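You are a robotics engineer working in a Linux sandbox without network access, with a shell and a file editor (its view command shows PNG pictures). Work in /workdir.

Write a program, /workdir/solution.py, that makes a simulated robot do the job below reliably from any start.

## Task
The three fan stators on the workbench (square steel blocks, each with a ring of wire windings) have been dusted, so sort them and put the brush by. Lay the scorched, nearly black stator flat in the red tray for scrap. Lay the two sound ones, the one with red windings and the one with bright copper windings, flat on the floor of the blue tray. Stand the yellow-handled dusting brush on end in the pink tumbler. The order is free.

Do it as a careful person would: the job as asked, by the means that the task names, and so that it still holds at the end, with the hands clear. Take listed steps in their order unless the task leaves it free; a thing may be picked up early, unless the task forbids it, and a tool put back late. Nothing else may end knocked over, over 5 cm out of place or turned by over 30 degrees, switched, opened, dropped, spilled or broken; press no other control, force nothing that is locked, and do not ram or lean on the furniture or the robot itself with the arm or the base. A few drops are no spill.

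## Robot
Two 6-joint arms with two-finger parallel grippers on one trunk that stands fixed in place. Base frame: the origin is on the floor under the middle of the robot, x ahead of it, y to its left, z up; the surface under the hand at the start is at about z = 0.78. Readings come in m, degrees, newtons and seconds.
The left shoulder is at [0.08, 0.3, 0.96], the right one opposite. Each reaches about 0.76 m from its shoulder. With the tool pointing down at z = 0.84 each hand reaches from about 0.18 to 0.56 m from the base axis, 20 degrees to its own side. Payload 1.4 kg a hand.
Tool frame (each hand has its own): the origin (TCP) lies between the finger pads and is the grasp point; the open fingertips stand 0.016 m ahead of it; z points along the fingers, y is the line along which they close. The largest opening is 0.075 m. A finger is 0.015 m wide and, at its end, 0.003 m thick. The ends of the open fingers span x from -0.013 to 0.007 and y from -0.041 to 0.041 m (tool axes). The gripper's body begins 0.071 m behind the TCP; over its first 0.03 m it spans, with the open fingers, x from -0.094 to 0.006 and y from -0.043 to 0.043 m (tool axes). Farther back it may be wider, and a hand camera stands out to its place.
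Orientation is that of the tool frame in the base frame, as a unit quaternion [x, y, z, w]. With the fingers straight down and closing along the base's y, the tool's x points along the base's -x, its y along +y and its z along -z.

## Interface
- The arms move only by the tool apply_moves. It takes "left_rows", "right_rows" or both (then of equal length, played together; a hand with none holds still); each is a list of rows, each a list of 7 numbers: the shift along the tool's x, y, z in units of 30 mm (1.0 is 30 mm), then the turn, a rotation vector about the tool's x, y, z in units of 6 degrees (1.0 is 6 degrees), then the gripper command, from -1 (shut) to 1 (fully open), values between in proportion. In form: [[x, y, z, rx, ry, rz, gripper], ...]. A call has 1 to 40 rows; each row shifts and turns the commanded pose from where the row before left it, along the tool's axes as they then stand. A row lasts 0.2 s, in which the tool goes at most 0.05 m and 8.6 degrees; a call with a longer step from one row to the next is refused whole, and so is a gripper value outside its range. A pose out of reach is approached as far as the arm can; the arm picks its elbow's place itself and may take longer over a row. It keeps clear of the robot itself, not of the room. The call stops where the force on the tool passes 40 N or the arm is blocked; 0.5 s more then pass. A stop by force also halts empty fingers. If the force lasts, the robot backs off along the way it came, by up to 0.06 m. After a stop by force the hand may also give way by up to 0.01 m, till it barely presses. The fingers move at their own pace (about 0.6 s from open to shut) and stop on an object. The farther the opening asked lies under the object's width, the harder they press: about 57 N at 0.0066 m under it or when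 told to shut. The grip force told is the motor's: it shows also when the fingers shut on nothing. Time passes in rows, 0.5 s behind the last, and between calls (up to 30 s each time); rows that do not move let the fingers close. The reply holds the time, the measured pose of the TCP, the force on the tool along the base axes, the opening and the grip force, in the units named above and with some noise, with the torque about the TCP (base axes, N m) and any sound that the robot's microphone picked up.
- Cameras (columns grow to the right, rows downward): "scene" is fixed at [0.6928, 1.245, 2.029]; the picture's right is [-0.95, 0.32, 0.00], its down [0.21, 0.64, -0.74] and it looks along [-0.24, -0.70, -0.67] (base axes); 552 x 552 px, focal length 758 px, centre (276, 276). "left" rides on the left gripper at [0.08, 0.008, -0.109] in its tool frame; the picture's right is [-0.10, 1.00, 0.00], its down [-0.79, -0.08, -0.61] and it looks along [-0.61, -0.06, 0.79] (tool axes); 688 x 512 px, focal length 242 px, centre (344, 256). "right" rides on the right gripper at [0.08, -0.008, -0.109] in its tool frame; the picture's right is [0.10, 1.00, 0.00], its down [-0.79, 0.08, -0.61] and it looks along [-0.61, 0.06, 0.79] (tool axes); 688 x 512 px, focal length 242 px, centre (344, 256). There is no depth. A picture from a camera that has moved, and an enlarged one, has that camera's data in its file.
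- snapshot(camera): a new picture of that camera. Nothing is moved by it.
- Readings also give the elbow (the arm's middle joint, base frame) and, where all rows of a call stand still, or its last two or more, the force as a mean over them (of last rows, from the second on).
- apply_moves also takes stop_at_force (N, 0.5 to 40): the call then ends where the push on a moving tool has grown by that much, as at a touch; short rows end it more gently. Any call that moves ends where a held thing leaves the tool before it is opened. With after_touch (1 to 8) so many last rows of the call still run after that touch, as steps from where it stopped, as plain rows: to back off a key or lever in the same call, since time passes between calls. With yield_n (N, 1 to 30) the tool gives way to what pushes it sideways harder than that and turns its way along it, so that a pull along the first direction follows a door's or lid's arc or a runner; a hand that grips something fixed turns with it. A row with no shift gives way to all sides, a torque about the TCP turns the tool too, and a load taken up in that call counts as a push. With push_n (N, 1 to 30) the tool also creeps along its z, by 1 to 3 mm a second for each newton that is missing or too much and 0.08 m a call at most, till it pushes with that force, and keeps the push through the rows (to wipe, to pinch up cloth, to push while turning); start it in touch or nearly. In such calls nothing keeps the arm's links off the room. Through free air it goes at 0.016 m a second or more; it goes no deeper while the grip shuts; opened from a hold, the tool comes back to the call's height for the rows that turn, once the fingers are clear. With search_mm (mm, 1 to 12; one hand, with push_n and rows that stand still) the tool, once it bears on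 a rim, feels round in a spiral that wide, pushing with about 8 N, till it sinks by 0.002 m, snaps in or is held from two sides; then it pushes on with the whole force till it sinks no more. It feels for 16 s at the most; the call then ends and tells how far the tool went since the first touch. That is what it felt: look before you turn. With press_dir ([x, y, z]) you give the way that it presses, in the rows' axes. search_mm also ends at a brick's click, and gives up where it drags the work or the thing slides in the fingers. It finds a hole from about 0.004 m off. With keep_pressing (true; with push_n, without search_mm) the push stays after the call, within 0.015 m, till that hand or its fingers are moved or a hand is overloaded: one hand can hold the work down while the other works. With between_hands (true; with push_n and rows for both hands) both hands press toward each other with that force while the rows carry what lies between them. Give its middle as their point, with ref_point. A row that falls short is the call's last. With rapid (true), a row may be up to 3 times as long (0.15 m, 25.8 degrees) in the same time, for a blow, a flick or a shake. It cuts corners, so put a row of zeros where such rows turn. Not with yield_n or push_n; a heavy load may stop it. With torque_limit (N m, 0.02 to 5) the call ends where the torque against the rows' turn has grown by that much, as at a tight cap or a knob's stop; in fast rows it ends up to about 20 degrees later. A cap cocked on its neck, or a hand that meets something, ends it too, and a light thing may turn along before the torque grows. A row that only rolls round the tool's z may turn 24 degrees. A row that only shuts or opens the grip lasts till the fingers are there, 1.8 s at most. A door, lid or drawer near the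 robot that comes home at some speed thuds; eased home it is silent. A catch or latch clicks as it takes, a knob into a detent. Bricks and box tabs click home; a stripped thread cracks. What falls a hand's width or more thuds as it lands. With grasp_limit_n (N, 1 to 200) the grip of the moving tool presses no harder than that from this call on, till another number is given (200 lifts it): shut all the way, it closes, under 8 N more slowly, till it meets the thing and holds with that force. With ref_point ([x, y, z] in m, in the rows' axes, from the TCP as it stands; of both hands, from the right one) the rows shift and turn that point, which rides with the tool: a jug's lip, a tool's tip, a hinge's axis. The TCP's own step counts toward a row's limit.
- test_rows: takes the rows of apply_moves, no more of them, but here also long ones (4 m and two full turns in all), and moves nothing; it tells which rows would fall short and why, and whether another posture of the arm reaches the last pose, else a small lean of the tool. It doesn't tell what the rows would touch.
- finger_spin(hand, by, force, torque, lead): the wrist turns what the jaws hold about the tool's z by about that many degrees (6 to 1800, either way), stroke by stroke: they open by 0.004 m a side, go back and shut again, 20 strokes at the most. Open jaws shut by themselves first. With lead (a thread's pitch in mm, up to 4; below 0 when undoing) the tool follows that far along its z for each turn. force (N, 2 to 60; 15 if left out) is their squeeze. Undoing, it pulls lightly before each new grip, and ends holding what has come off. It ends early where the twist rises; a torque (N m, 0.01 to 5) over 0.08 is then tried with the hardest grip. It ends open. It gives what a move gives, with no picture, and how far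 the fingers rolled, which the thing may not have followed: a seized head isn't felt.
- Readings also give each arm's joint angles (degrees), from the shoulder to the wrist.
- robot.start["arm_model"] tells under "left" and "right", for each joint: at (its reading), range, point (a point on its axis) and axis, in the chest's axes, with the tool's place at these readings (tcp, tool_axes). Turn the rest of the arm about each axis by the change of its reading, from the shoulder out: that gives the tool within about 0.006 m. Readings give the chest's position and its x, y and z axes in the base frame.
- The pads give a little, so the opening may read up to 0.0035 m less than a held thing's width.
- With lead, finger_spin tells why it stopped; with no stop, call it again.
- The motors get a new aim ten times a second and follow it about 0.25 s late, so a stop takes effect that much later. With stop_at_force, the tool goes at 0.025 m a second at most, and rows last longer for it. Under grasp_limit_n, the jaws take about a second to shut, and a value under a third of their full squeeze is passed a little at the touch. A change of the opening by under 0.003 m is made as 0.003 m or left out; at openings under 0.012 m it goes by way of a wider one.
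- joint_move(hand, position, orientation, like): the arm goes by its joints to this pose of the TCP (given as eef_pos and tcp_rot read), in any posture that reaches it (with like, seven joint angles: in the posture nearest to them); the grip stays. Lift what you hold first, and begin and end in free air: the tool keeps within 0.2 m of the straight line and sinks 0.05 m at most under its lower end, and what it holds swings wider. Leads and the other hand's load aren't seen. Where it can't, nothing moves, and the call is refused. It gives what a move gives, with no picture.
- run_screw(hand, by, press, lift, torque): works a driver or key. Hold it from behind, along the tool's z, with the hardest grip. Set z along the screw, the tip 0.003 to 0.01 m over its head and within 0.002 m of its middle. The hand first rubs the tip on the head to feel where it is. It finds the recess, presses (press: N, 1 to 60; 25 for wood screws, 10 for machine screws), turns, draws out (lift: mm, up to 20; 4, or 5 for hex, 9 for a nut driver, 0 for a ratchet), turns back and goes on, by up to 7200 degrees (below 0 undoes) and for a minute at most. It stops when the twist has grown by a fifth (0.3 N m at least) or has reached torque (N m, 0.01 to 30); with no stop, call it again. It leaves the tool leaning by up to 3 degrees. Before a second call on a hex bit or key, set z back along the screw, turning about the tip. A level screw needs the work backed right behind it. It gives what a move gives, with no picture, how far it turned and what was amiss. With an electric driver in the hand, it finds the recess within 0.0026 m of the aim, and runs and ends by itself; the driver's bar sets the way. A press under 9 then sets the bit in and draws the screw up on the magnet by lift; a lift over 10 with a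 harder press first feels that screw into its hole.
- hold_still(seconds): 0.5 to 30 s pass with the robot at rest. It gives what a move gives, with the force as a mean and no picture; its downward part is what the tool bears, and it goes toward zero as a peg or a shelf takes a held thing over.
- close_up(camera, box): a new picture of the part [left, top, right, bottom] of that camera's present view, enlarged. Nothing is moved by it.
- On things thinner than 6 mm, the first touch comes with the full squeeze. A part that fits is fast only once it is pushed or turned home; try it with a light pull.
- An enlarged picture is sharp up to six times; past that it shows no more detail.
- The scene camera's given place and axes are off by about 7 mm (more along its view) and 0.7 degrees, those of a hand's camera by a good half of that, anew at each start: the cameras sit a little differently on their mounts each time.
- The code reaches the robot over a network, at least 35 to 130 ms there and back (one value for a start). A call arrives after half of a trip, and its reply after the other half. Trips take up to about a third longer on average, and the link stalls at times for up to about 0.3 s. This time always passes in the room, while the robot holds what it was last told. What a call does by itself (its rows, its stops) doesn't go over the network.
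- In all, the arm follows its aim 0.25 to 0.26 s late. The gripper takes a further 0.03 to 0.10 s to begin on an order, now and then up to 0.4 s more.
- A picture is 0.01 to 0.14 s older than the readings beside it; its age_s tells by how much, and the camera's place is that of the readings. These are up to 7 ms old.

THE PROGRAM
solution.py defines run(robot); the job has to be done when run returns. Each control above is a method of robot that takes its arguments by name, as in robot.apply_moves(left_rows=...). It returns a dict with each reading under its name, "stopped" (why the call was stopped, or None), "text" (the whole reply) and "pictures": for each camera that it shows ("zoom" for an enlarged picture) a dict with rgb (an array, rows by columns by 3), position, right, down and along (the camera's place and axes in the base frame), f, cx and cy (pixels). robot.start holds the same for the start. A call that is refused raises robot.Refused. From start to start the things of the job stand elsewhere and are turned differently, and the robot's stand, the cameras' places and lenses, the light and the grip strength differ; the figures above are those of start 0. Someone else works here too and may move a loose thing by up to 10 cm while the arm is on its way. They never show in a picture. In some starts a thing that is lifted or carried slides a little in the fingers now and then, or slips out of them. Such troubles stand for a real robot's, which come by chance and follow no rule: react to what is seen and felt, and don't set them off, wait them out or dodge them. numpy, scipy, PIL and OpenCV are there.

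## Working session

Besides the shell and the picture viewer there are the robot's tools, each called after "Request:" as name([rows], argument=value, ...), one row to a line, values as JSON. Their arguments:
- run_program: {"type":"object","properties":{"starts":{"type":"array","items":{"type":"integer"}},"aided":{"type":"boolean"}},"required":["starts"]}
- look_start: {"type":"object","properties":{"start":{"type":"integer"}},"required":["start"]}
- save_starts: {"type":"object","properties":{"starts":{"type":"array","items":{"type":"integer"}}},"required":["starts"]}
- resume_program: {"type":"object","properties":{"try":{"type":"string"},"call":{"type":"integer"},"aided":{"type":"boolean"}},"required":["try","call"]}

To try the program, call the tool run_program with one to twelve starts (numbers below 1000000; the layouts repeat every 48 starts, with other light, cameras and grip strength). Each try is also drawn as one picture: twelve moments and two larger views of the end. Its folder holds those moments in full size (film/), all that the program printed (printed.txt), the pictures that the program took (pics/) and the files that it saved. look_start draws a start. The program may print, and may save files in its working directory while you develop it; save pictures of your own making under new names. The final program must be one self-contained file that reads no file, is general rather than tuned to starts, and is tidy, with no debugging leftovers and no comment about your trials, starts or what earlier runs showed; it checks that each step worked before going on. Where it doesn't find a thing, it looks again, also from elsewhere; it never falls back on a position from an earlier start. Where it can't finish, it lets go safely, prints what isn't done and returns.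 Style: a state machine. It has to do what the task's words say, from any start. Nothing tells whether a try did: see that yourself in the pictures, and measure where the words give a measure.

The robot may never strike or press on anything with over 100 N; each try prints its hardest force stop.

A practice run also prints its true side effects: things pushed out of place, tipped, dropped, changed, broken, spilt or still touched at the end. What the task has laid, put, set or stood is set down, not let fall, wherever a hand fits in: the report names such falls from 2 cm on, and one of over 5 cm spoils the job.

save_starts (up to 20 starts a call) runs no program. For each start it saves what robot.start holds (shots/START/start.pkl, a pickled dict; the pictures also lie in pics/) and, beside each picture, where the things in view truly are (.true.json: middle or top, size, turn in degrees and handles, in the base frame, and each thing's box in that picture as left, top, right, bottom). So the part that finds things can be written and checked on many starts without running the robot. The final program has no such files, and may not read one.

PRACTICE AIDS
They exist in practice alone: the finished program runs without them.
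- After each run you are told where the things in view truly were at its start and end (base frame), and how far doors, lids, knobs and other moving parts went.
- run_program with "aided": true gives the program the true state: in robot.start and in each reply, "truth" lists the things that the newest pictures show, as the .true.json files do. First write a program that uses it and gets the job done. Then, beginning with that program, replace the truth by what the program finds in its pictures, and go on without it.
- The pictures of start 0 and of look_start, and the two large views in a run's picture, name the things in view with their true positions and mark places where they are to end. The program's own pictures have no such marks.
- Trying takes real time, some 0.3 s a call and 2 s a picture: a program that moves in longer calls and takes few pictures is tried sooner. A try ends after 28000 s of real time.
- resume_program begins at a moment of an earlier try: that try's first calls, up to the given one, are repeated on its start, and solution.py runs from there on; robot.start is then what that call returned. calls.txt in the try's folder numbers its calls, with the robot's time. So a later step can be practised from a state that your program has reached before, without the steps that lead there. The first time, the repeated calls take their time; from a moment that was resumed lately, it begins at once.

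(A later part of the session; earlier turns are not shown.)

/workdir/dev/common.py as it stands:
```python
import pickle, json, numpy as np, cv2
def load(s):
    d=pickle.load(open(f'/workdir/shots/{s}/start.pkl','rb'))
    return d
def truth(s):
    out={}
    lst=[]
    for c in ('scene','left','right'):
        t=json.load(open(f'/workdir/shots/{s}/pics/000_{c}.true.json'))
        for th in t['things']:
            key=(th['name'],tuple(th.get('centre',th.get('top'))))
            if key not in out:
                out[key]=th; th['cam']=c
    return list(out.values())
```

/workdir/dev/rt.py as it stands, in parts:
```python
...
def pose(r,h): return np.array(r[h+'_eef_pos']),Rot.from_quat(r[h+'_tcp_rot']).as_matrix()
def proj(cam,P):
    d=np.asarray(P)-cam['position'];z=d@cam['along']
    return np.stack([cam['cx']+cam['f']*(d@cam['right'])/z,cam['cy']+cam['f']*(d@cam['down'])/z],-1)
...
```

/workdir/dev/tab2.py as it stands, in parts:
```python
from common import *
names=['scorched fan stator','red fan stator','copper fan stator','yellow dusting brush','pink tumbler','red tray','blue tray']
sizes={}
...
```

View /workdir/view/a.png

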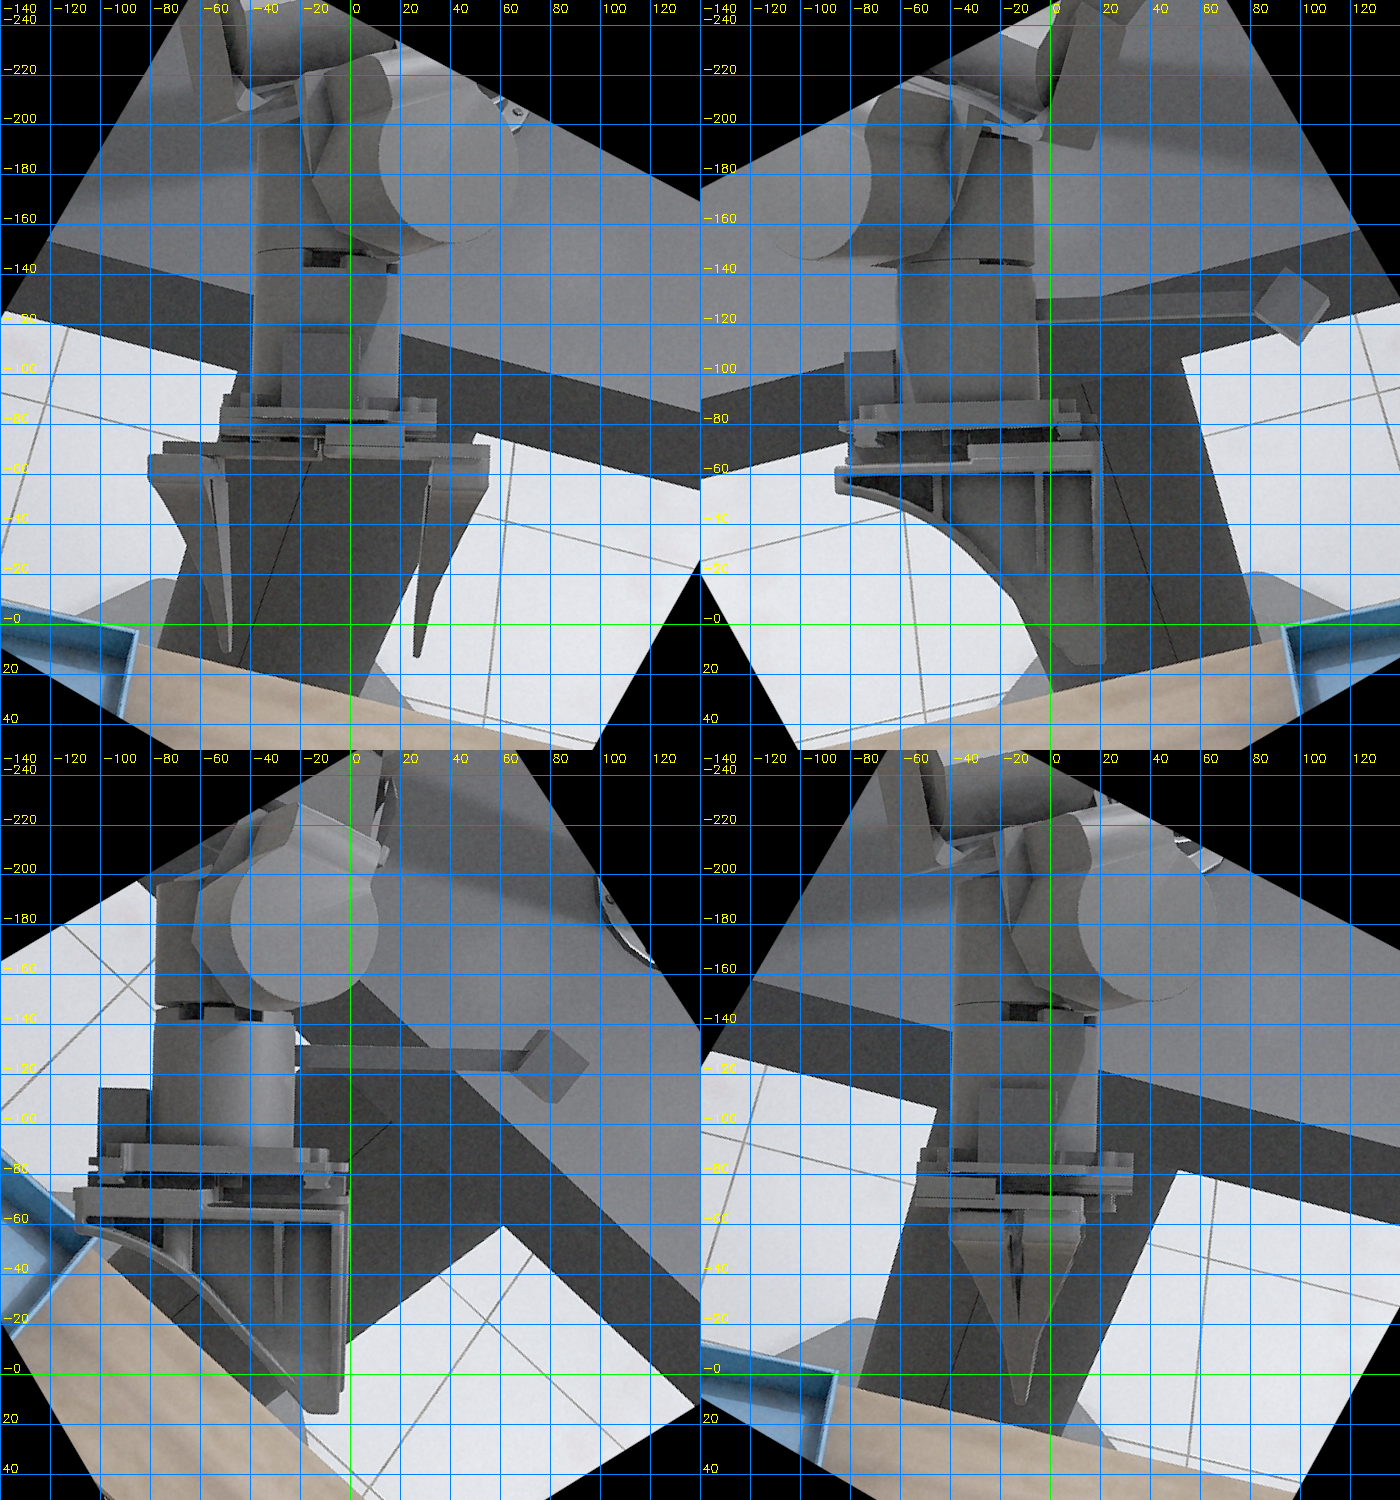

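```bash
cd /workdir/dev; cat > kin2.py <<'E'
import numpy as np
from scipy.spatial.transform import Rotation as Rot
UP=np.array([0,0,1.])
def unit(v): return v/np.linalg.norm(v,axis=-1,keepdims=True)
def dot(a,b): return np.sum(a*b,axis=-1)
def toolR(yaw,pitch=0,roll=0):
    a=np.stack(np.broadcast_arrays(yaw,-np.asarray(pitch),roll),-1).astype(float)
    return (Rot.from_euler('ZYX',a.reshape(-1,3),degrees=True).as_matrix()@np.diag([-1,1,-1.])).reshape(a.shape[:-1]+(3,3))
class Arm:
    def __init__(s,side):
        s.base=np.array([0.06,0.3*side,0.96]);s.side=side
        s.lo=np.radians([-173 if side>0 else -148,-88,2,-88,-88,-118]);s.hi=np.radians([148 if side>0 else 173,118,175,88,88,118])
    L1,L2,L3,L4,L5,OFF=0.264,np.hypot(0.245,0.06),0.0741,0.1662,0.0441,0.02
    BEND=np.arctan2(0.06,0.245)
    def ik(s,p,R):
        x,z=R[...,0],R[...,2]
        w=p-s.L4*z-s.L5*x-s.base
        yaw=np.arctan2(w[...,1],w[...,0])
        out=np.stack([np.cos(yaw),np.sin(yaw),0*yaw],-1);n=np.cross(UP,out)
        a4=np.arctan2(dot(z,out),z[...,2])%(2*np.pi)
        r=dot(w,out)-s.OFF-s.L3*np.sin(a4);h=w[...,2]-s.L3*np.cos(a4)
        c=(r*r+h*h-s.L1**2-s.L2**2)/(2*s.L1*s.L2)
        e=np.arccos(np.where(abs(c)<1,c,np.nan))
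        a2=np.arctan2(r,h)-np.arctan2(s.L2*np.sin(e),s.L1+s.L2*np.cos(e))
        a3=e+s.BEND
        side=np.arcsin(np.clip(dot(z,n),-1,1))
        x0=np.cos(a4)[...,None]*out-np.sin(a4)[...,None]*UP
        roll=np.arctan2(dot(x,np.cross(z,x0)),dot(x,x0))
        return np.stack([yaw,a2,a3,a4-a2-a3,side,roll],-1)
    def margin(s,q):
        lo=s.lo.copy();lo[2]=s.BEND+np.radians(15)
        return np.nan_to_num(np.degrees(np.minimum(q-lo,s.hi-q).min(-1)),nan=-99)
E
cat > t4.py <<'E'
from common import *; from kin2 import *
for s in (0,10):
  d=load(s)
  for h,sd in (('left',1),('right',-1)):
    print(np.degrees(Arm(sd).ik(np.array(d[h+'_eef_pos']),Rot.from_quat(d[h+'_tcp_rot']).as_matrix())).round(1),d[h+'_joint angles'])
P=np.arange(0,91,2.)
res=[]
for s in range(48):
    T={t['name']:t for t in truth(s) if 'centre' in t}
    row=f'{s:2d} '
    for n in ('scorched fan stator','red fan stator','copper fan stator'):
        t=T[n];c=np.array(t['centre'])
        for sd in (1,-1):
            a=Arm(sd);Y=t['yaw']+np.arange(4)*90
            YY,PP=np.meshgrid(Y,np.r_[P,-P])
            R=toolR(YY,PP)
            ok=(a.margin(a.ik(c+0*R[...,0],R))>3)&(a.margin(a.ik(c+[0,0,0.06]+0*R[...,0],R))>3)
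            row+=f'{abs(PP[ok]).min():3.0f} ' if ok.any() else ' -- '
        row+='|'
    res.append(row)
for i in range(24): print(res[i],'   ',res[i+24])
E
python3 t4.py
```

```text
[ 0.3 26.6 93.3 59.7 -0.5  0.4] [-0.3, 26.7, 0.0, 93.2, 59.9, 89.5, -0.3]
[ 0.2 26.7 93.4 59.7 -0.3 -0.2] [0.3, 26.7, 0.0, 93.4, 59.8, 90.4, -0.2]
[  0.5 -51.1 163.3  27.1  -0.4  16.5] [-0.3, -51.2, 0.0, 163.4, 27.1, 89.8, -16.4]
[  0.5 -51.8 164.   28.8  -1.  -16.3] [0.5, -51.8, 0.0, 164.0, 28.8, 91.0, -16.3]
 0   0   0 | 34   0 | 24  16 |     24   0   0 | 56  30 | 46  38 |
 1   0   0 | 50   0 | 36  34 |     25   0   0 | 64   0 | 32   0 |
 2   0   0 | --  30 | 66  28 |     26   0   0 | --  24 | 24   0 |
 3   0  10 | 72  26 | 46  24 |     27   0  14 | 64  14 | 56  50 |
 4   0   4 | 56   8 | 30  26 |     28   0   0 | 44   0 | 48  38 |
 5   0  24 | 36   0 | 54  36 |     29   0   0 | --  24 | 60  42 |
 6   0   0 | 80  14 | 46  28 |     30   0   0 | 48   0 | 20   0 |
 7   0   0 | 68   0 | 38  14 |     31   0   0 | 66  20 | 56  36 |
 8   0   0 | 52  14 | 78  48 |     32   0  30 | 72   0 | 22  20 |
 9   0   0 | 56  16 | 28  22 |     33   0   0 | 52   0 | 38  22 |
10  16   0 | --   0 | --   0 |     34   0   0 | 68  18 | 38   0 |
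11   0   0 | 60   0 | 60  34 |     35   0   4 | 70  30 | 54  38 |
12   0   0 | --  18 | 44  32 |     36   0   0 | 60  32 | 32  46 |
13   0  22 | 50   0 | 28  24 |     37   0  36 | 66  54 | 40  84 |
14   0   2 | 56  26 |  0   0 |     38   0   0 | --  18 | 42  22 |
15  16  36 | --  46 | 46  26 |     39   0   0 | --  34 | 50  36 |
16   0  12 | 38  26 |  0   0 |     40   0   0 | 54  14 |  6  22 |
17   0   0 | 70  30 | 34   2 |     41   0  10 | --  36 | 38  52 |
18   0   0 | 62   0 | 44  24 |     42   0   0 | 76  24 | 68  32 |
19   0   0 | --   0 | 38   0 |     43   0   0 | --  24 | 56  40 |
20   0   0 | --  22 | 48  44 |     44   0  36 | 74  28 | 50  46 |
21   0   0 | 86  32 | 66  32 |     45   0   0 | 74  24 | 36  30 |
22   0   0 | 64   0 | 24  12 |     46   0  20 | 46  16 | 40  64 |
23   0  32 | 58  22 | 70  52 |     47   0   0 | 60  24 | 32  20 |
```

```bash
cd /workdir/dev; cat > t5.py <<'E'
from common import *; from rt import proj
def ortho(cam,z,x0,x1,y0,y1,S):
    X,Y=np.meshgrid(np.arange(x0,x1,1/S),np.arange(y0,y1,1/S),indexing='ij')
    uv=proj(cam,np.stack([X,Y,0*X+z],-1)).astype(np.float32)
    return cv2.remap(cam['rgb'],uv[...,0],uv[...,1],cv2.INTER_LINEAR)
out=[]
for s in (0,4,10,20,30,13):
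    cam=load(s)['pictures']['scene'];im=cv2.resize((255*(cam['rgb']/255)**0.7).astype(np.uint8),None,fx=1,fy=1).copy()
    for z in (0.915,0.865):
        P=np.array([[-0.06,-0.42,z],[0.15,-0.42,z],[0.15,0.42,z],[-0.06,0.42,z]])
        cv2.polylines(im,[proj(cam,P).astype(np.int32)],True,(0,255,0),1)
    cv2.polylines(im,[proj(cam,np.array([[0,0,0.915],[0,0,1.5]])).astype(np.int32)],True,(255,255,0),1)
    out.append(im)
cv2.imwrite('../view/a.png',np.vstack([np.hstack(out[:3]),np.hstack(out[3:])])[...,::-1])
E
python3 t5.py
```

```text
(no output)
```

View /workdir/view/a.png

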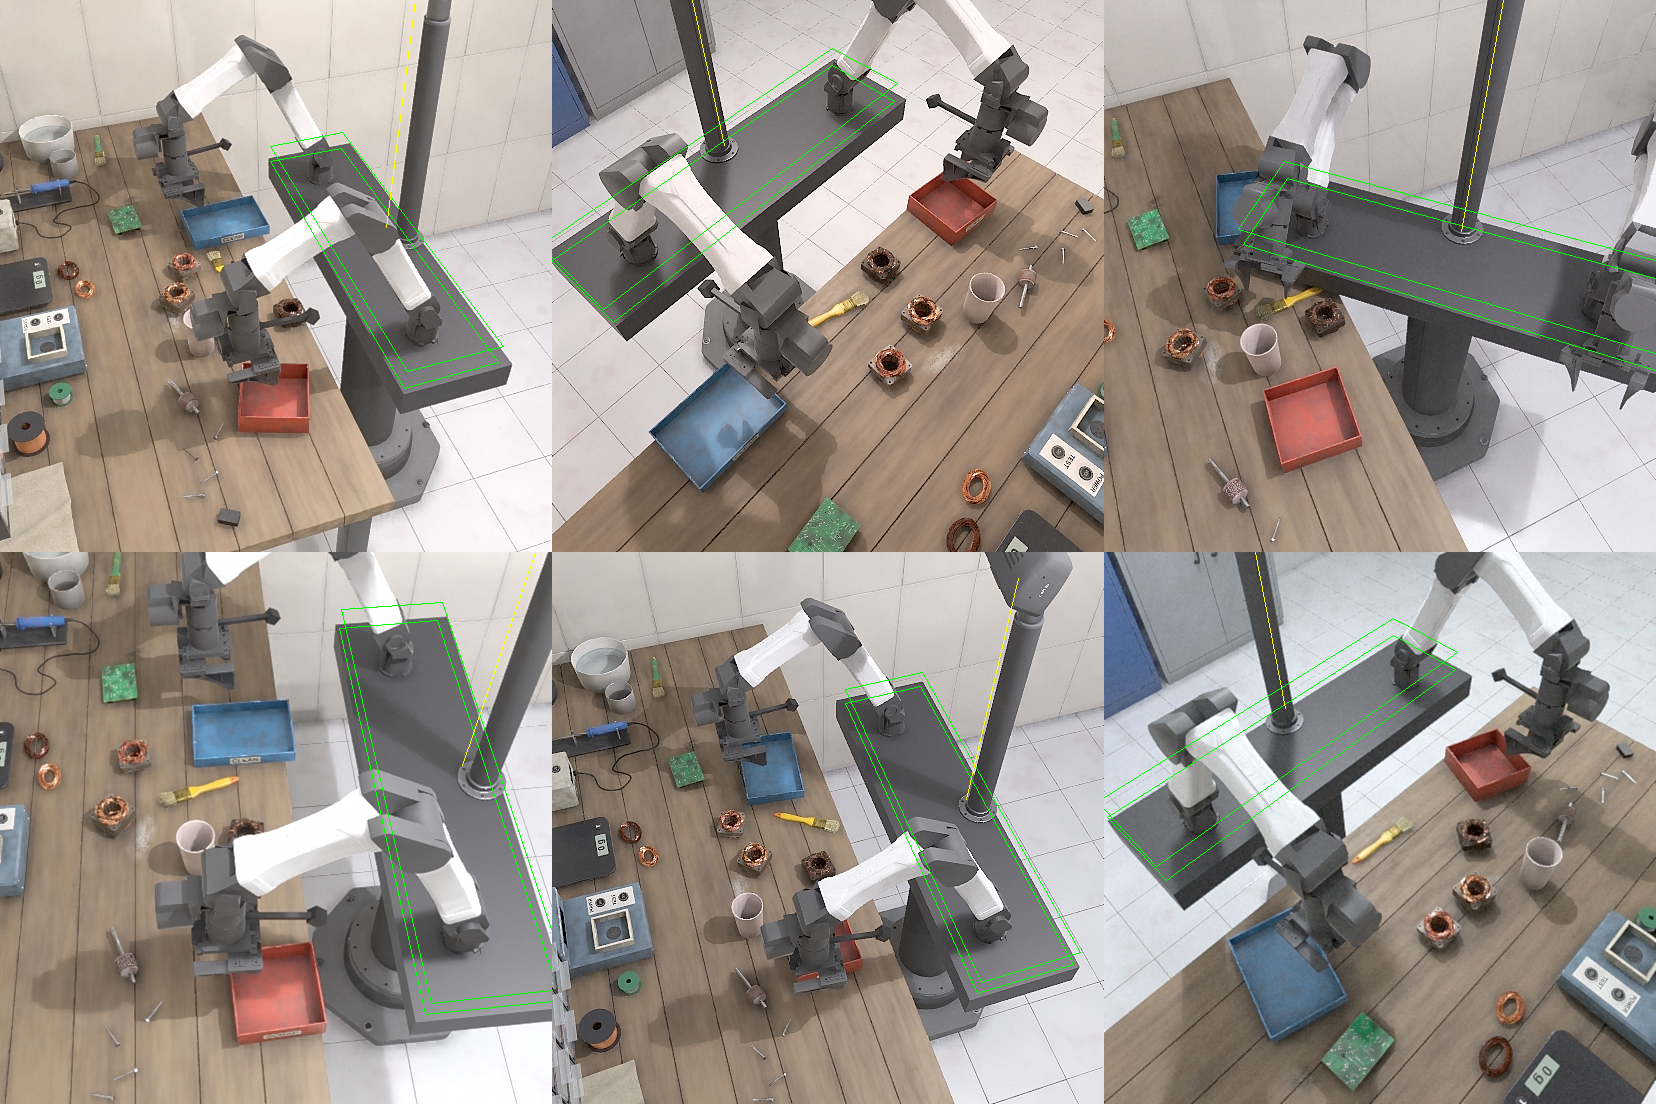

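```bash
cd /workdir/dev; cat > t6.py <<'E'
from common import *
def tri(obs):
    A=np.zeros((3,3));b=np.zeros(3)
    for s,(u,v) in obs.items():
        c=load(s)['pictures']['scene'];d=c['along']+c['right']*(u-c['cx'])/c['f']+c['down']*(v-c['cy'])/c['f'];d/=np.linalg.norm(d)
        M=np.eye(3)-np.outer(d,d);A+=M;b+=M@c['position']
    return np.linalg.solve(A,b).round(3)
print(tri({0:(395,402),20:(410,469),30:(416,447),4:(353,100),13:(366,118)}))
print(tri({0:(511,364),30:(527,412),4:(281,59)}))
print(tri({0:(269,155),20:(335,75),30:(284,153),4:(68,327),13:(71,345)}))
print(tri({0:(398,412),4:(350,120),13:(364,140),30:(415,455),20:(412,482)}))
print(tri({0:(410,241),4:(168,149),20:(482,229),30:(426,256),13:(180,168),10:(358,233)}))
E
python3 t6.py
```

```text
[0.177 0.434 0.87 ]
[-0.071  0.432  0.874]
[ 0.167 -0.423  0.868]
[0.171 0.431 0.812]
[-0.042  0.007  0.866]
```

```bash
cd /workdir/dev; cat > p1_body.py <<'E'
"""Sort three fan stators into two trays and stand the dusting brush in the tumbler."""
from dataclasses import dataclass, field, replace

import cv2
import numpy as np
from scipy.spatial.transform import Rotation

UP = np.array([0.0, 0.0, 1.0])
BENCH = 0.78
FULL_GAP = 0.075

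# Outer sizes of the things of the job, along their own axes.
SIZES = {
    "scorched stator": (0.062, 0.062, 0.044),
    "red stator": (0.060, 0.060, 0.038),
    "copper stator": (0.062, 0.062, 0.047),
    "brush": (0.161, 0.031, 0.010),
    "tumbler": (0.065, 0.065, 0.098),
    "red tray": (0.140, 0.140, 0.050),
    "blue tray": (0.200, 0.140, 0.028),
}
GOALS = {
    "scorched stator": "red tray",
    "red stator": "blue tray",
    "copper stator": "blue tray",
    "brush": "tumbler",
}
TRAY_WALL = 0.004
TRAY_FLOOR = 0.003
TUMBLER_FLOOR = 0.007


# ---------------------------------------------------------------- geometry

def dot(a, b):
    return np.sum(a * b, axis=-1)


def norm(v):
    return np.sqrt(dot(v, v))


def unit(v):
    return v / norm(v)[..., None]


def turn(rotvec):
    """Rotation matrices of rotation vectors (radians)."""
    rotvec = np.asarray(rotvec, float)
    matrices = Rotation.from_rotvec(rotvec.reshape(-1, 3)).as_matrix()
    return matrices.reshape(rotvec.shape + (3,))


def about(axis, degrees):
    """Rotation matrices about the x (0), y (1) or z (2) axis."""
    return turn(np.radians(degrees)[..., None] * np.eye(3)[axis])


def grid(*ranges):
    """Every combination of the given values, as one flat array for each range."""
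    return [a.ravel() for a in np.meshgrid(*ranges, indexing="ij")]


def box_distance(points, half):
    beyond = np.abs(points) - half
    return norm(np.maximum(beyond, 0)) + np.minimum(beyond.max(axis=-1), 0)


@dataclass
class Pose:
    """A place p and a rotation matrix R, or arrays of them."""
    p: np.ndarray
    R: np.ndarray

    def __matmul__(self, other):
        return Pose(self.p + dot(self.R, other.p[..., None, :]), self.R @ other.R)

    def __getitem__(self, index):
        return Pose(self.p[index], self.R[index])

    def inverse(self):
        back = np.swapaxes(self.R, -1, -2)
        return Pose(-dot(back, self.p[..., None, :]), back)

    def shifted(self, shift):
        p = self.p + shift
        return Pose(p, np.broadcast_to(self.R, p.shape + (3,)))

    def to_world(self, points):
        return self.p[..., None, :] + points @ np.swapaxes(self.R, -1, -2)

    def to_local(self, points):
        return (points - self.p) @ self.R


def tool_axes(heading, lean):
    """Fingers down, then leaning away from the camera towards the heading (degrees)."""
    return about(2, heading) @ about(1, 180.0 - np.asarray(lean))


@dataclass
class Thing:
    name: str
    pose: Pose

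    @property
    def kind(self):
        return self.name.split()[-1]

    @property
    def half(self):
        return np.array(SIZES[self.name]) / 2

    def distance(self, points):
        """Signed distance of points from the thing; a tray counts by its walls only."""
        local, half = self.pose.to_local(points), self.half
        if self.kind == "tumbler":
            flat = np.stack([norm(local[..., :2]), local[..., 2]], axis=-1)
            return box_distance(flat, half[1:])
        if self.kind == "tray":
            wall = box_distance(local[..., :2], half[:2] - TRAY_WALL / 2)
            return box_distance(np.stack([wall, local[..., 2]], axis=-1), [TRAY_WALL / 2, half[2]])
        return box_distance(local, half - 0.004) - 0.004

    def balls(self):
        """Balls (x, y, z, radius) in the thing's own frame that fill it."""
        if self.kind == "brush":
            x = np.linspace(-0.075, 0.075, 9)
            return np.stack([x, 0 * x, 0 * x, 0 * x + 0.005], axis=-1)
        reach = self.half - 0.008
        x, y, z = grid([-1, 0, 1], [-1, 0, 1], [-1, 1])
        return np.stack([x * reach[0], y * reach[1], z * reach[2], 0 * x + 0.008], axis=-1)


def standing(name, xy, yaw, floor=BENCH):
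    """The thing flat on a floor, turned by yaw degrees."""
    return Thing(name, Pose(np.array([*xy[:2], floor + SIZES[name][2] / 2]), about(2, yaw)))


# ---------------------------------------------------------------- the robot's body

class Arm:
    """Closed-form kinematics and a ball model of one arm.

    Joints: swing, shoulder, elbow, wrist pitch, wrist yaw, roll (radians).
    """
    UPPER, FORE, WRIST, HAND = 0.264, 0.2522, 0.0741, 0.1662
    SHOULDER_OFFSET, TCP_OFFSET, CRANK = 0.02, 0.0441, 0.2402

    # One finger in the tool's axes: x, z and half of its thickness there.
    FINGER = np.array([
        (-0.005, 0.0135, 0.002), (0.005, 0.0135, 0.002), (-0.011, 0, 0.004), (0.003, 0, 0.004),
        (-0.025, -0.02, 0.007), (0, -0.02, 0.007), (-0.045, -0.04, 0.01), (-0.024, -0.04, 0.01),
        (-0.003, -0.04, 0.01), (-0.082, -0.06, 0.013), (-0.045, -0.06, 0.013),
        (-0.006, -0.06, 0.013)])
    PALM = np.array([
        (-0.082, -0.031, -0.08, 0.013), (-0.082, 0.031, -0.08, 0.013), (-0.082, 0, -0.09, 0.02),
        (-0.006, -0.031, -0.08, 0.013), (-0.006, 0.031, -0.08, 0.013), (-0.006, 0, -0.08, 0.013),
        (-0.044, 0, -0.1, 0.033), (-0.044, 0, -0.14, 0.033), (-0.044, 0, -0.175, 0.035),
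        (0.015, 0, -0.126, 0.01), (0.045, 0, -0.126, 0.012), (0.085, 0, -0.125, 0.019)])

    def __init__(self, side):
        self.side = side
        self.base = np.array([0.06, 0.3 * side, 0.96])
        self.low = np.radians([-148, -88, 26, -88, -88, -118])
        self.high = np.radians([148, 118, 175, 88, 88, 118])

    def solve(self, pose):
        """Joint angles for tool poses; NaN where they are out of reach."""
        x, z = pose.R[..., 0], pose.R[..., 2]
        wrist = pose.p - self.HAND * z - self.TCP_OFFSET * x - self.base
        swing = np.arctan2(wrist[..., 1], wrist[..., 0])
        out = np.stack([np.cos(swing), np.sin(swing), 0 * swing], axis=-1)
        slope = np.arctan2(dot(z, out), z[..., 2]) % (2 * np.pi)
        r = dot(wrist, out) - self.SHOULDER_OFFSET - self.WRIST * np.sin(slope)
        h = wrist[..., 2] - self.WRIST * np.cos(slope)
        cosine = (r * r + h * h - self.UPPER ** 2 - self.FORE ** 2) / (2 * self.UPPER * self.FORE)
        bend = np.arccos(np.where(np.abs(cosine) < 1, cosine, np.nan))
        shoulder = np.arctan2(r, h) - np.arctan2(self.FORE * np.sin(bend),
                                                 self.UPPER + self.FORE * np.cos(bend))
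        elbow = bend + self.CRANK
        yaw = np.arcsin(np.clip(dot(z, np.cross(UP, out)), -1, 1))
        unrolled = np.cos(slope)[..., None] * out - np.sin(slope)[..., None] * UP
        roll = np.arctan2(dot(x, np.cross(z, unrolled)), dot(x, unrolled))
        return np.stack([swing, shoulder, elbow, slope - shoulder - elbow, yaw, roll], axis=-1)

    def slack(self, q):
        """Degrees to the nearest joint limit; negative for postures that can't be had."""
        spare = np.minimum(q - self.low, self.high - q).min(axis=-1)
        return np.nan_to_num(np.degrees(spare), nan=-90.0)

    def links(self, q):
        """The tool's pose, and balls (x, y, z, radius) along the arm."""
        swing, shoulder, elbow, pitch, yaw, roll = np.moveaxis(q, -1, 0)
        out = np.stack([np.cos(swing), np.sin(swing), 0 * swing], axis=-1)

        def sloping(angle):
            return np.sin(angle)[..., None] * out + np.cos(angle)[..., None] * UP

        slope = shoulder + elbow + pitch
        at_shoulder = self.base + self.SHOULDER_OFFSET * out
        at_elbow = at_shoulder + self.UPPER * sloping(shoulder)
        at_pitch = at_elbow + self.FORE * sloping(shoulder + elbow - self.CRANK)
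        at_wrist = at_pitch + self.WRIST * sloping(slope)
        z = np.cos(yaw)[..., None] * sloping(slope) + np.sin(yaw)[..., None] * np.cross(UP, out)
        unrolled = sloping(slope + np.pi / 2)
        x = np.cos(roll)[..., None] * unrolled + np.sin(roll)[..., None] * np.cross(z, unrolled)
        tool = Pose(at_wrist + self.HAND * z + self.TCP_OFFSET * x,
                    np.stack([x, np.cross(z, x), z], axis=-1))
        centres = [a + (b - a) * t for a, b in ((at_shoulder, at_elbow), (at_elbow, at_pitch))
                   for t in (0.25, 0.5, 0.75, 1.0)] + [at_wrist - 0.055 * unrolled]
        centres = np.stack(centres, axis=-2)
        return tool, np.concatenate([centres, np.full(centres.shape[:-1] + (1,), 0.048)], axis=-1)

    def hand_balls(self, gap):
        x, z, r = self.FINGER.T
        fingers = [np.stack([x, sign * (gap / 2 + r), z, r], axis=-1) for sign in (-1, 1)]
        return np.concatenate(fingers + [self.PALM])


def carried(pose, balls):
    """Balls given in a moving frame, at that frame's poses."""
    centres = pose.to_world(balls[:, :3])
    radii = np.broadcast_to(balls[:, 3:], centres.shape[:-1] + (1,))
    return np.concatenate([centres, radii], axis=-1)


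def trunk_distance(points):
    """Distance from the plate that bears the arms, their feet on it and the mast."""
    plate = box_distance(points - [0.05, 0, 0.845], [0.125, 0.432, 0.027])
    mast = norm(points[..., :2] - [-0.04, 0]) - 0.04
    mirrored = np.abs(points - [0.06, 0, 0.93]) - [0, 0.3, 0]
    return np.minimum(np.minimum(plate, mast), box_distance(mirrored, [0.045, 0.045, 0.06]))


def clearance(balls, things, floor=None):
    """The least room between sets of balls and the things, the trunk and a level floor."""
    points = balls[..., :3]
    room = trunk_distance(points)
    if floor is not None:
        room = np.minimum(room, points[..., 2] - floor)
    for thing in things:
        room = np.minimum(room, thing.distance(points))
    return (room - balls[..., 3]).min(axis=-1)
E
cat > t7.py <<'E'
from p1_body import *
import time
a=Arm(-1);rng=np.random.default_rng(0)
q=rng.uniform(a.low,a.high,(1000,6))*[0.5,0.5,0.8,1,1,1]
T,b=a.links(q);q2=a.solve(T);print((np.abs(q2-q).max(1)<1e-6).mean())
print(tool_axes(0.,0.).round(2),tool_axes(0.,30.).round(2))
print(np.degrees(a.solve(Pose(np.array([0.3971, -0.2998, 0.8843]),tool_axes(0.,0.)))))
E
python3 t7.py
```

```text
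0.845
[[-1.  0.  0.]
 [ 0.  1.  0.]
 [-0.  0. -1.]] [[-0.87  0.    0.5 ]
 [ 0.    1.    0.  ]
 [-0.5   0.   -0.87]]
[ 3.00607420e-02  2.68383803e+01  9.32663742e+01  5.98952455e+01
 -3.68137898e-18  3.00607420e-02]
```

```bash
cd /workdir/dev; cat > exp1.py <<'E'
from p1_body import *
import pickle
NAMES={'scorched fan stator':'scorched stator','red fan stator':'red stator','copper fan stator':'copper stator','yellow dusting brush':'brush','pink tumbler':'tumbler','red tray':'red tray','blue tray':'blue tray'}
def proj(cam,P):
    d=np.asarray(P)-cam['position'];z=d@cam['along']
    return np.stack([cam['cx']+cam['f']*(d@cam['right'])/z,cam['cy']+cam['f']*(d@cam['down'])/z],-1)
class Hand:
    def __init__(s,rig,name):
        s.rig=rig;s.name=name;s.arm=Arm(1 if name=='left' else -1);s.opening=FULL_GAP;s.load=np.zeros((0,4))
    def read(s,k): return s.rig.reading[f'{s.name}_{k}']
    @property
    def pose(s): return Pose(np.array(s.read('eef_pos')),Rotation.from_quat(s.read('tcp_rot')).as_matrix())
    def play(s,rows,**kw):
        g=2*s.opening/FULL_GAP-1
        rows=[[float(v) for v in (*r,g)] for r in rows]
        for i in range(0,len(rows),40):
            s.rig.reading=s.rig.robot.apply_moves(**{s.name+'_rows':rows[i:i+40]},**kw)
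            if s.rig.reading['stopped']: print('   STOP',s.rig.reading['stopped']);return False
        return True
    def follow(s,poses,step=0.03,**kw):
        last=s.pose;rows=[]
        for pose in poses:
            rv=Rotation.from_matrix(last.R.T@pose.R).as_rotvec();d=pose.p-last.p
            n=int(np.ceil(max(norm(d)/step,np.degrees(norm(rv))/8,1e-6)))
            for i in range(n):
                rows.append([*(d/n@(last.R@turn(rv*i/n))/0.03),*(np.degrees(rv)/n/6)])
            last=pose
        return s.play(rows,**kw)
    def settle(s,pose,tol=0.0012):
        for i in range(4):
            e=pose.p-s.pose.p
            if norm(e)<tol: break
            if not s.follow([pose]): return False
        print('   settled',i,((pose.p-s.pose.p)*1000).round(1))
        return True
    def grip(s,opening,**kw):
        s.opening=opening;return s.play([[0]*6],**kw)
    def balls(s,q):
        tool,arm=s.arm.links(q)
        return np.concatenate([carried(tool,np.concatenate([s.arm.hand_balls(s.read('finger_gap')),s.load])),arm],axis=-2)
    def travel(s,goal,things):
        q0,q1=s.arm.solve(s.pose),s.arm.solve(goal)
        rng=np.random.default_rng(0);t=np.linspace(0,1,9)[1:,None]
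        def cost(vias):
            n=len(vias);nodes=np.concatenate([np.tile(q0,(n,1,1)),vias,np.tile(q1,(n,1,1))],1)
            d=np.diff(nodes,axis=1);q=(nodes[:,:-1,None]+d[:,:,None]*t).reshape(n,-1,6)
            room=clearance(s.balls(q),things,BENCH+0.01)
            return (norm(d*[1,1,1,.5,.4,.3])**2).sum(1)*0.3+norm(d*[1,1,1,.5,.4,.3]).sum(1)+(np.clip(1-room/0.04,0,None)**2).sum(1)*2,room.min(1)
        best=q0+(q1-q0)*np.array([[1/3],[2/3]])
        for sig in (0.4,0.3,0.2,0.1,0.05):
            v=np.clip(best+sig*rng.normal(size=(50,1,6))*0.7+sig*rng.normal(size=(50,2,6))*0.7,s.arm.low+0.05,s.arm.high-0.05);v[0]=best
            c,room=cost(v);k=c.argmin();best=v[k]
            if room[k]>0.04 and k==0: break
        print('   travel room',room[k].round(3))
        nodes=[q0,*best,q1];qs=np.concatenate([np.linspace(a,b,int(np.abs(b-a).max()/0.09)+2)[1:] for a,b in zip(nodes,nodes[1:])])
        T=s.arm.links(qs)[0]
        return s.follow([T[i] for i in range(len(qs))],step=0.03 if len(s.load) else 0.045)
    def park(s,things):
        h=70.*s.arm.side
        return s.travel(Pose(s.arm.base+about(2,h)@[0.26,0,0.08],tool_axes(h,25.)),things)
def station(arm,tool,away,rise,balls,things,floor):
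    cost=np.zeros(len(tool.p));ok=np.ones(len(cost),bool)
    slack=np.min([arm.slack(arm.solve(tool.shifted(away*t))) for t in (0,rise/2,rise)],0)
    ok=slack>3;room=np.full(len(cost),-1.)
    if ok.any():
        room[ok]=np.min([clearance(carried(tool.shifted(away*t)[ok],balls),things,floor) for t in (0,0.02,0.05,rise)],0)
    cost=np.clip(1-slack/20,0,None)**2+2*np.clip(1-room/0.025,0,None)**2
    return np.where(room>0.002,cost,np.inf),room,slack
class Rig:
    def __init__(s,robot):
        s.robot=robot;s.reading=robot.start;s.hands=[Hand(s,'left'),Hand(s,'right')];s.things={};s.log=[];s.raw={}
        s.scene=robot.start['pictures']['scene'];s.update(robot.start)
    def update(s,r):
        for t in r.get('truth',[]):
            if t['name'] in NAMES and 'centre' in t:
                n=NAMES[t['name']];s.raw[n]=t;s.things[n]=Thing(n,Pose(np.array(t['centre']),about(2,t['yaw'])))
    def shot(s,camera,tag,names=(),rad=0.075):
        r=s.robot.snapshot(camera=camera);s.update(r);cam=r['pictures'][camera];z={}
        for n in names:
            c=s.things[n].pose.p;R=rad if 'stator' in n else 0.15 if 'tray' in n else 0.11
            u,v=proj(cam,c);w=cam['f']*R/((c-cam['position'])@cam['along']);H,W=cam['rgb'].shape[:2]
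            b=[int(max(0,u-w)),int(max(0,v-w)),int(min(W,u+w)),int(min(H,v+w))]
            if b[2]-b[0]>8 and b[3]-b[1]>8: z[n]=s.robot.close_up(camera=camera,box=b)['pictures']['zoom']
        s.log.append(dict(tag=tag,camera=camera,cam=cam,zoom=z,truth=dict(s.raw),reading={k:v for k,v in s.reading.items() if k not in('pictures','text','truth')}))
    def others(s,*names): return [t for n,t in s.things.items() if n not in names]
    def plan(s,name,spare=False):
        th=s.things[name];dest=s.things[GOALS[name]];best=None
        if th.kind=='stator':
            H,L=grid([0,90,180,270.],np.arange(-10,61,5.))
            grips=Pose(np.zeros((len(H),3)),tool_axes(H,L));gc=(L/40)**2;gap=FULL_GAP
            hx,hy=dest.half[:2]-0.045
            X,Y,A=grid(np.linspace(-hx,hx,9),np.linspace(-hy,hy,5),np.arange(0,360,15.))
            places=dest.pose@Pose(np.stack([X,Y,0*X+TRAY_FLOOR-dest.half[2]+th.half[2]],-1),about(2,A))
            room=clearance(carried(places,th.balls()),s.others(name))
            pc=3*np.clip(1-room/0.03,0,None)**2+(np.clip(0.045-abs(X),0,None)*200 if spare else 0)
            k=np.argsort(pc)[:300];k=k[room[k]>0.005];places=places[k];pc=pc[k];rise=0.08;floor=BENCH-0.005
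        else:
            H,L,S=grid([0,180.],np.arange(-25,41,5.),[-0.04,0.037])
            grips=Pose(np.stack([S,0*S,0*S+0.011],-1),tool_axes(H,L));gc=(L/40)**2+(S<0)*0.7;gap=0.055
            E,A,B=grid([-90.,90.],np.arange(0,360,15.),[-15,-8,0,8,15.])
            R=about(2,A)@about(1,E+B);places=Pose(dest.pose.p+[0,0,0.007-0.049+0.08]+np.zeros((len(A),3)),R);pc=(B/12)**2;rise=0.11;floor=BENCH-0.025
        for hand in s.hands:
            pick=th.pose@grips;away=unit(UP-pick.R[...,2])
            c1,r1,s1=station(hand.arm,pick,away,0.08,hand.arm.hand_balls(gap),s.others(name),floor)
            g=np.flatnonzero(np.isfinite(c1))
            if not len(g): continue
            G,P=grid(g,np.arange(len(pc)));put=places[P]@grips[G]
            c2,r2,s2=station(hand.arm,put,UP,rise,hand.arm.hand_balls(gap),s.others(name),floor)
            c=c1[G]+gc[G]+c2+pc[P];k=c.argmin()
            if np.isfinite(c[k]) and (best is None or c[k]<best[0]):
                best=(c[k],hand,grips[G[k]],places[P[k]],gap,f'{hand.name} H{H[G[k]]} L{L[G[k]]} room {r1[G[k]]:.3f} {r2[k]:.3f} slack {s1[G[k]]:.0f} {s2[k]:.0f} '+('' if th.kind=='stator' else f'S{S[G[k]]} B{B[P[k]]}'))
        return best
    def do(s,name,spare=False):
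        b=s.plan(name,spare)
        if b is None: print(name,'NO PLAN');return
        _,h,grip,place,gap,txt=b;print(name,txt)
        def st(tag): print('  ',tag,'t',s.reading['time_s'],h.pose.p.round(4),'F',h.read('force'),'gap',h.read('finger_gap'),h.read('finger_force'),s.raw[name]['centre'],s.raw[name]['yaw'],s.raw[name]['tilt'])
        th=s.things[name];pick=th.pose@grip;away=unit(UP-pick.R[:,2]);h.opening=gap
        h.travel(pick.shifted(away*0.08),s.others());s.shot(h.name,'look1 '+name,[name]);st('look1')
        if norm(s.things[name].pose.p-th.pose.p)>0.004: print('   MOVED',th.pose.p,s.things[name].pose.p);return s.do(name,spare)
        d=0.05 if th.kind=='stator' else 0.025
        h.follow([pick.shifted(away*d)]);h.settle(pick.shifted(away*d));s.shot(h.name,'look2 '+name,[name]);st('look2')
        if norm(s.things[name].pose.p-th.pose.p)>0.004: print('   MOVED2',th.pose.p,s.things[name].pose.p);h.follow([pick.shifted(away*0.08)]);return s.do(name,spare)
        if th.kind=='stator':
            h.follow([pick],step=0.01);h.settle(pick,0.002)
        else:
            h.follow([pick.shifted(-UP*0.015)],step=0.005,stop_at_force=10)
        s.shot(h.name,'around '+name);st('around')
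        h.grip(0);s.shot(h.name,'shut '+name);st('shut')
        h.load=carried(grip.inverse(),th.balls())
        h.follow([h.pose.shifted(UP*0.07)],step=0.015);s.shot(h.name,'lifted '+name,[name]);st('lifted')
        put=place@grip;rise=0.08 if th.kind=='stator' else 0.11
        h.travel(put.shifted(UP*rise),s.others(name));h.settle(put.shifted(UP*rise),0.002)
        s.shot(h.name,'over '+name,[GOALS[name]]);s.shot('scene','over '+name,[GOALS[name]]);st('over');print('   want',place.p.round(3))
        if h.read('finger_gap')<0.003: print('LOST');h.load=np.zeros((0,4));h.park(s.others());return
        h.follow([put.shifted(UP*0.02)],step=0.015);s.shot(h.name,'low '+name);st('low')
        h.follow([put.shifted(-UP*0.025)],step=0.005,stop_at_force=10);s.shot(h.name,'down '+name);st('down');print('   put z',put.p[2])
        h.grip(gap);h.load=np.zeros((0,4));s.shot(h.name,'open '+name);st('open')
        away=unit(UP-put.R[:,2])
        h.follow([h.pose.shifted(away*0.09)],step=0.015);s.shot(h.name,'left '+name);st('left')
        h.park(s.others());s.shot('scene','after '+name,[name])
def run(robot):
    G=Rig(robot)
    try:
        for h in G.hands: h.park(G.others())
        G.shot('scene','survey',list(G.things))
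        G.do('scorched stator');G.do('red stator',True);G.do('copper stator');G.do('brush')
        G.shot('scene','end',list(G.things))
        print({n:(t['centre'],t['tilt']) for n,t in G.raw.items()})
    finally:
        pickle.dump(G.log,open('log.pkl','wb'))
E
cat > ../solution.py <<'E'
import sys; sys.path.insert(0,'/workdir/dev')
from exp1 import run
E
cat > t8.py <<'E'
from exp1 import *; from common import load,truth
import time
class R: pass
for s in range(48):
    r=R();r.start=load(s);r.start['truth']=truth(s);G=Rig(r);t=time.time()
    out=[G.plan(n,n=='red stator') for n in GOALS]
    print(s,' | '.join(' '.join(b[-1].replace('room ','').replace('slack ','').replace('0.0','.').split())if b else 'NONE' for b in out),round(time.time()-t,1))
E
python3 t8.py | sed 's/\.0 / /g; s/ight//g; s/eft//g; s/H[0-9.]* //g'
```

```text
0 l L. .12 .14 33 31 | r L. .09 .12 21 31 | r L2. .13 .15 28 37 | r L. .26 .22 24 29 S-.4 B. 1.8
1 l L. .12 .14 30 31 | r L1. .08 .11 15 24 | r L35 .13 .16 24 22 | r L. .26 .19 24 34 S.37 B. 1.8
2 l L. .12 .14 20 30 | r L3. .08 .11 19 27 | r L3. .13 .15 30 20 | r L. .26 .19 23 16 S.37 B. 1.2
3 l L. .12 .14 19 20 | r L25 .08 .11 14 24 | r L25 .13 .15 23 23 | r L-5 .07 .18 6 39 S.37 B. 1.3
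4 l L5 .11 .14 21 29 | r L2. .08 .11 19 36 | r L3. .13 .15 24 38 | r L5 .25 .19 25 33 S.37 B. 1.1
5 l L. .12 .14 21 27 | r L15 .08 .11 25 42 | r L35 .13 .16 19 24 | r L5 .25 .19 16 32 S.37 B. 1.5
6 l L. .10 .14 26 20 | r L2. .08 .11 22 45 | r L3. .13 .15 29 46 | r L. .07 .19 22 19 S.37 B. 1.0
7 l L. .12 .14 29 33 | r L15 .08 .11 28 47 | r L2. .13 .15 25 27 | r L. .20 .22 19 21 S-.4 B. 1.3
8 l L5 .10 .14 23 23 | r L15 .08 .11 18 45 | r L45 .03 .16 5 39 | r L5 .25 .19 19 13 S.37 B. 0.9
9 l L. .12 .14 22 32 | r L35 .02 .11 60 36 | r L25 .13 .15 23 36 | r L5 .22 .19 32 27 S.37 B. 1.5
10 r L. .12 .14 30 23 | r L. .09 .12 36 29 | r L. .14 .16 29 32 | r L-5 .16 .17 31 12 S.37 B8 1.1
11 l L. .12 .14 16 27 | r L15 .08 .11 16 31 | r L35 .13 .16 25 40 | r L. .26 .22 19 21 S-.4 B. 1.3
12 l L. .12 .14 22 21 | r L2. .08 .11 22 37 | r L35 .13 .16 26 31 | r L. .24 .19 24 33 S.37 B. 1.3
13 l L. .12 .14 20 32 | r L-5 .08 .11 12 26 | r L25 .13 .15 18 26 | r L1. .25 .12 37 15 S.37 B. 1.7
14 l L. .12 .14 27 30 | r L3. .08 .11 28 33 | r L5 .13 .16 15 32 | NONE 1.6
15 l L2. .07 .13 22 39 | r L45 .09 .12 15 20 | l L5. .09 .17 24 11 | r L5 .16 .19 21 26 S.37 B. 0.6
16 l L. .12 .14 33 30 | r L25 .08 .11 21 35 | r L. .14 .16 20 26 | l L-1. .18 .17 14 14 S.37 B. 1.6
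17 l L. .12 .14 18 30 | r L3. .08 .11 24 38 | r L1. .13 .15 18 33 | r L1. .19 .19 40 30 S.37 B. 1.3
18 l L. .12 .14 23 30 | r L-1. .08 .11 12 22 | r L25 .10 .15 20 44 | r L5 .23 .19 24 10 S.37 B. 1.5
19 l L. .12 .14 18 28 | r L15 .08 .11 28 43 | r L5 .13 .16 20 36 | r L5 .13 .22 28 19 S-.4 B. 1.8
20 l L. .12 .14 21 30 | r L25 .08 .11 31 34 | r L4. .13 .16 5 33 | r L1. .25 .20 12 22 S.37 B8 0.7
21 l L. .12 .14 21 18 | r L35 .08 .11 20 41 | r L35 .13 .16 28 38 | r L1. .22 .19 15 16 S.37 B. 1.3
22 l L. .12 .14 27 28 | r L. .09 .12 12 35 | r L25 .12 .15 24 31 | r L5 .24 .19 25 26 S.37 B. 2.0
23 l L. .12 .14 23 19 | r L25 .08 .11 31 29 | r L5. .14 .17 14 26 | l L25 .25 .18 19 16 S.37 B15 1.1
24 l L. .12 .14 20 25 | r L4. .08 .11 20 45 | r L4. .06 .16 24 45 | r L. .14 .19 17 35 S.37 B. 1.2
25 l L. .12 .14 22 32 | r L. .09 .12 17 31 | r L1. .13 .15 17 41 | r L. .23 .19 28 18 S.37 B. 2.0
26 l L. .12 .14 22 26 | r L25 .08 .11 23 32 | r L-1. .13 .15 10 25 | r L5 .23 .19 30 17 S.37 B. 1.8
27 l L5 .11 .14 19 31 | r L15 .08 .11 18 37 | r L5. .11 .17 17 43 | r L-5 .19 .18 6 41 S.37 B. 1.0
28 l L3. .11 .13 49 44 | r L. .09 .12 22 28 | r L4. .13 .16 24 47 | r L. .18 .19 14 19 S.37 B. 1.3
29 l L. .12 .14 19 26 | r L25 .08 .11 21 27 | r L4. .13 .16 16 33 | r L5 .25 .19 21 27 S.37 B. 1.3
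30 l L. .12 .14 20 29 | r L5 .08 .11 15 29 | r L-5 .13 .16 15 24 | r L. .23 .19 14 28 S.37 B. 1.9
31 l L5 .07 .14 23 31 | r L2. .08 .11 19 47 | r L35 .13 .16 20 35 | r L2. .25 .12 52 15 S.37 B. 1.0
32 l L. .12 .14 18 26 | r L15 .08 .11 26 46 | r L2. .13 .15 16 48 | r L5 .25 .22 24 24 S-.4 B. 1.7
33 l L. .12 .14 13 25 | r L5 .08 .11 19 22 | r L25 .13 .15 29 36 | r L. .26 .19 26 17 S.37 B. 1.2
34 l L. .12 .14 25 31 | r L2. .08 .11 27 47 | r L5 .13 .16 19 34 | r L5 .25 .22 31 24 S-.4 B. 1.8
35 l L5 .11 .14 23 20 | r L3. .08 .11 21 30 | r L35 .13 .16 12 41 | r L1. .14 .19 18 28 S.37 B. 1.2
36 l L. .12 .14 30 29 | r L3. .08 .11 14 49 | l L4. .13 .16 40 23 | l L3. .20 .13 30 9 S.37 B. 1.4
37 l L. .12 .14 23 16 | NONE | l L4. .03 .16 19 17 | l L1. .25 .22 14 11 S-.4 B. 0.6
38 l L5 .11 .14 20 34 | r L2. .08 .11 23 43 | r L25 .13 .15 21 48 | r L. .23 .22 22 27 S-.4 B. 1.3
39 l L. .12 .14 26 26 | r L35 .08 .11 22 60 | r L35 .13 .16 21 57 | r L-1. .17 .17 9 25 S.37 B. 1.2
40 l L. .12 .14 29 31 | r L15 .08 .11 17 31 | r L25 .13 .15 25 39 | r L1. .23 .22 28 22 S-.4 B. 1.5
41 l L. .12 .14 21 22 | r L35 .08 .11 17 55 | r L5. .14 .17 12 40 | r L2. .25 .18 20 24 S.37 B8 1.1
42 l L. .12 .14 20 23 | r L25 .08 .11 20 38 | r L3. .13 .15 13 53 | r L5 .25 .19 21 36 S.37 B. 1.3
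43 l L. .10 .14 17 28 | r L25 .08 .11 27 44 | r L4. .13 .16 22 43 | r L2. .25 .12 49 15 S.37 B. 0.9
44 l L. .12 .14 22 27 | r L3. .08 .11 25 38 | NONE | r L5 .16 .19 21 17 S.37 B. 0.9
45 l L. .12 .14 29 19 | r L25 .08 .11 17 24 | r L45 .08 .16 4 39 | l L. .26 .19 17 20 S.37 B. 1.0
46 l L. .12 .14 28 23 | r L2. .08 .11 29 28 | NONE | r L. .25 .19 14 24 S.37 B. 1.0
47 l L. .12 .14 25 23 | r L25 .08 .11 24 53 | r L2. .13 .15 15 50 | r L. .24 .19 19 39 S.37 B. 1.2
```

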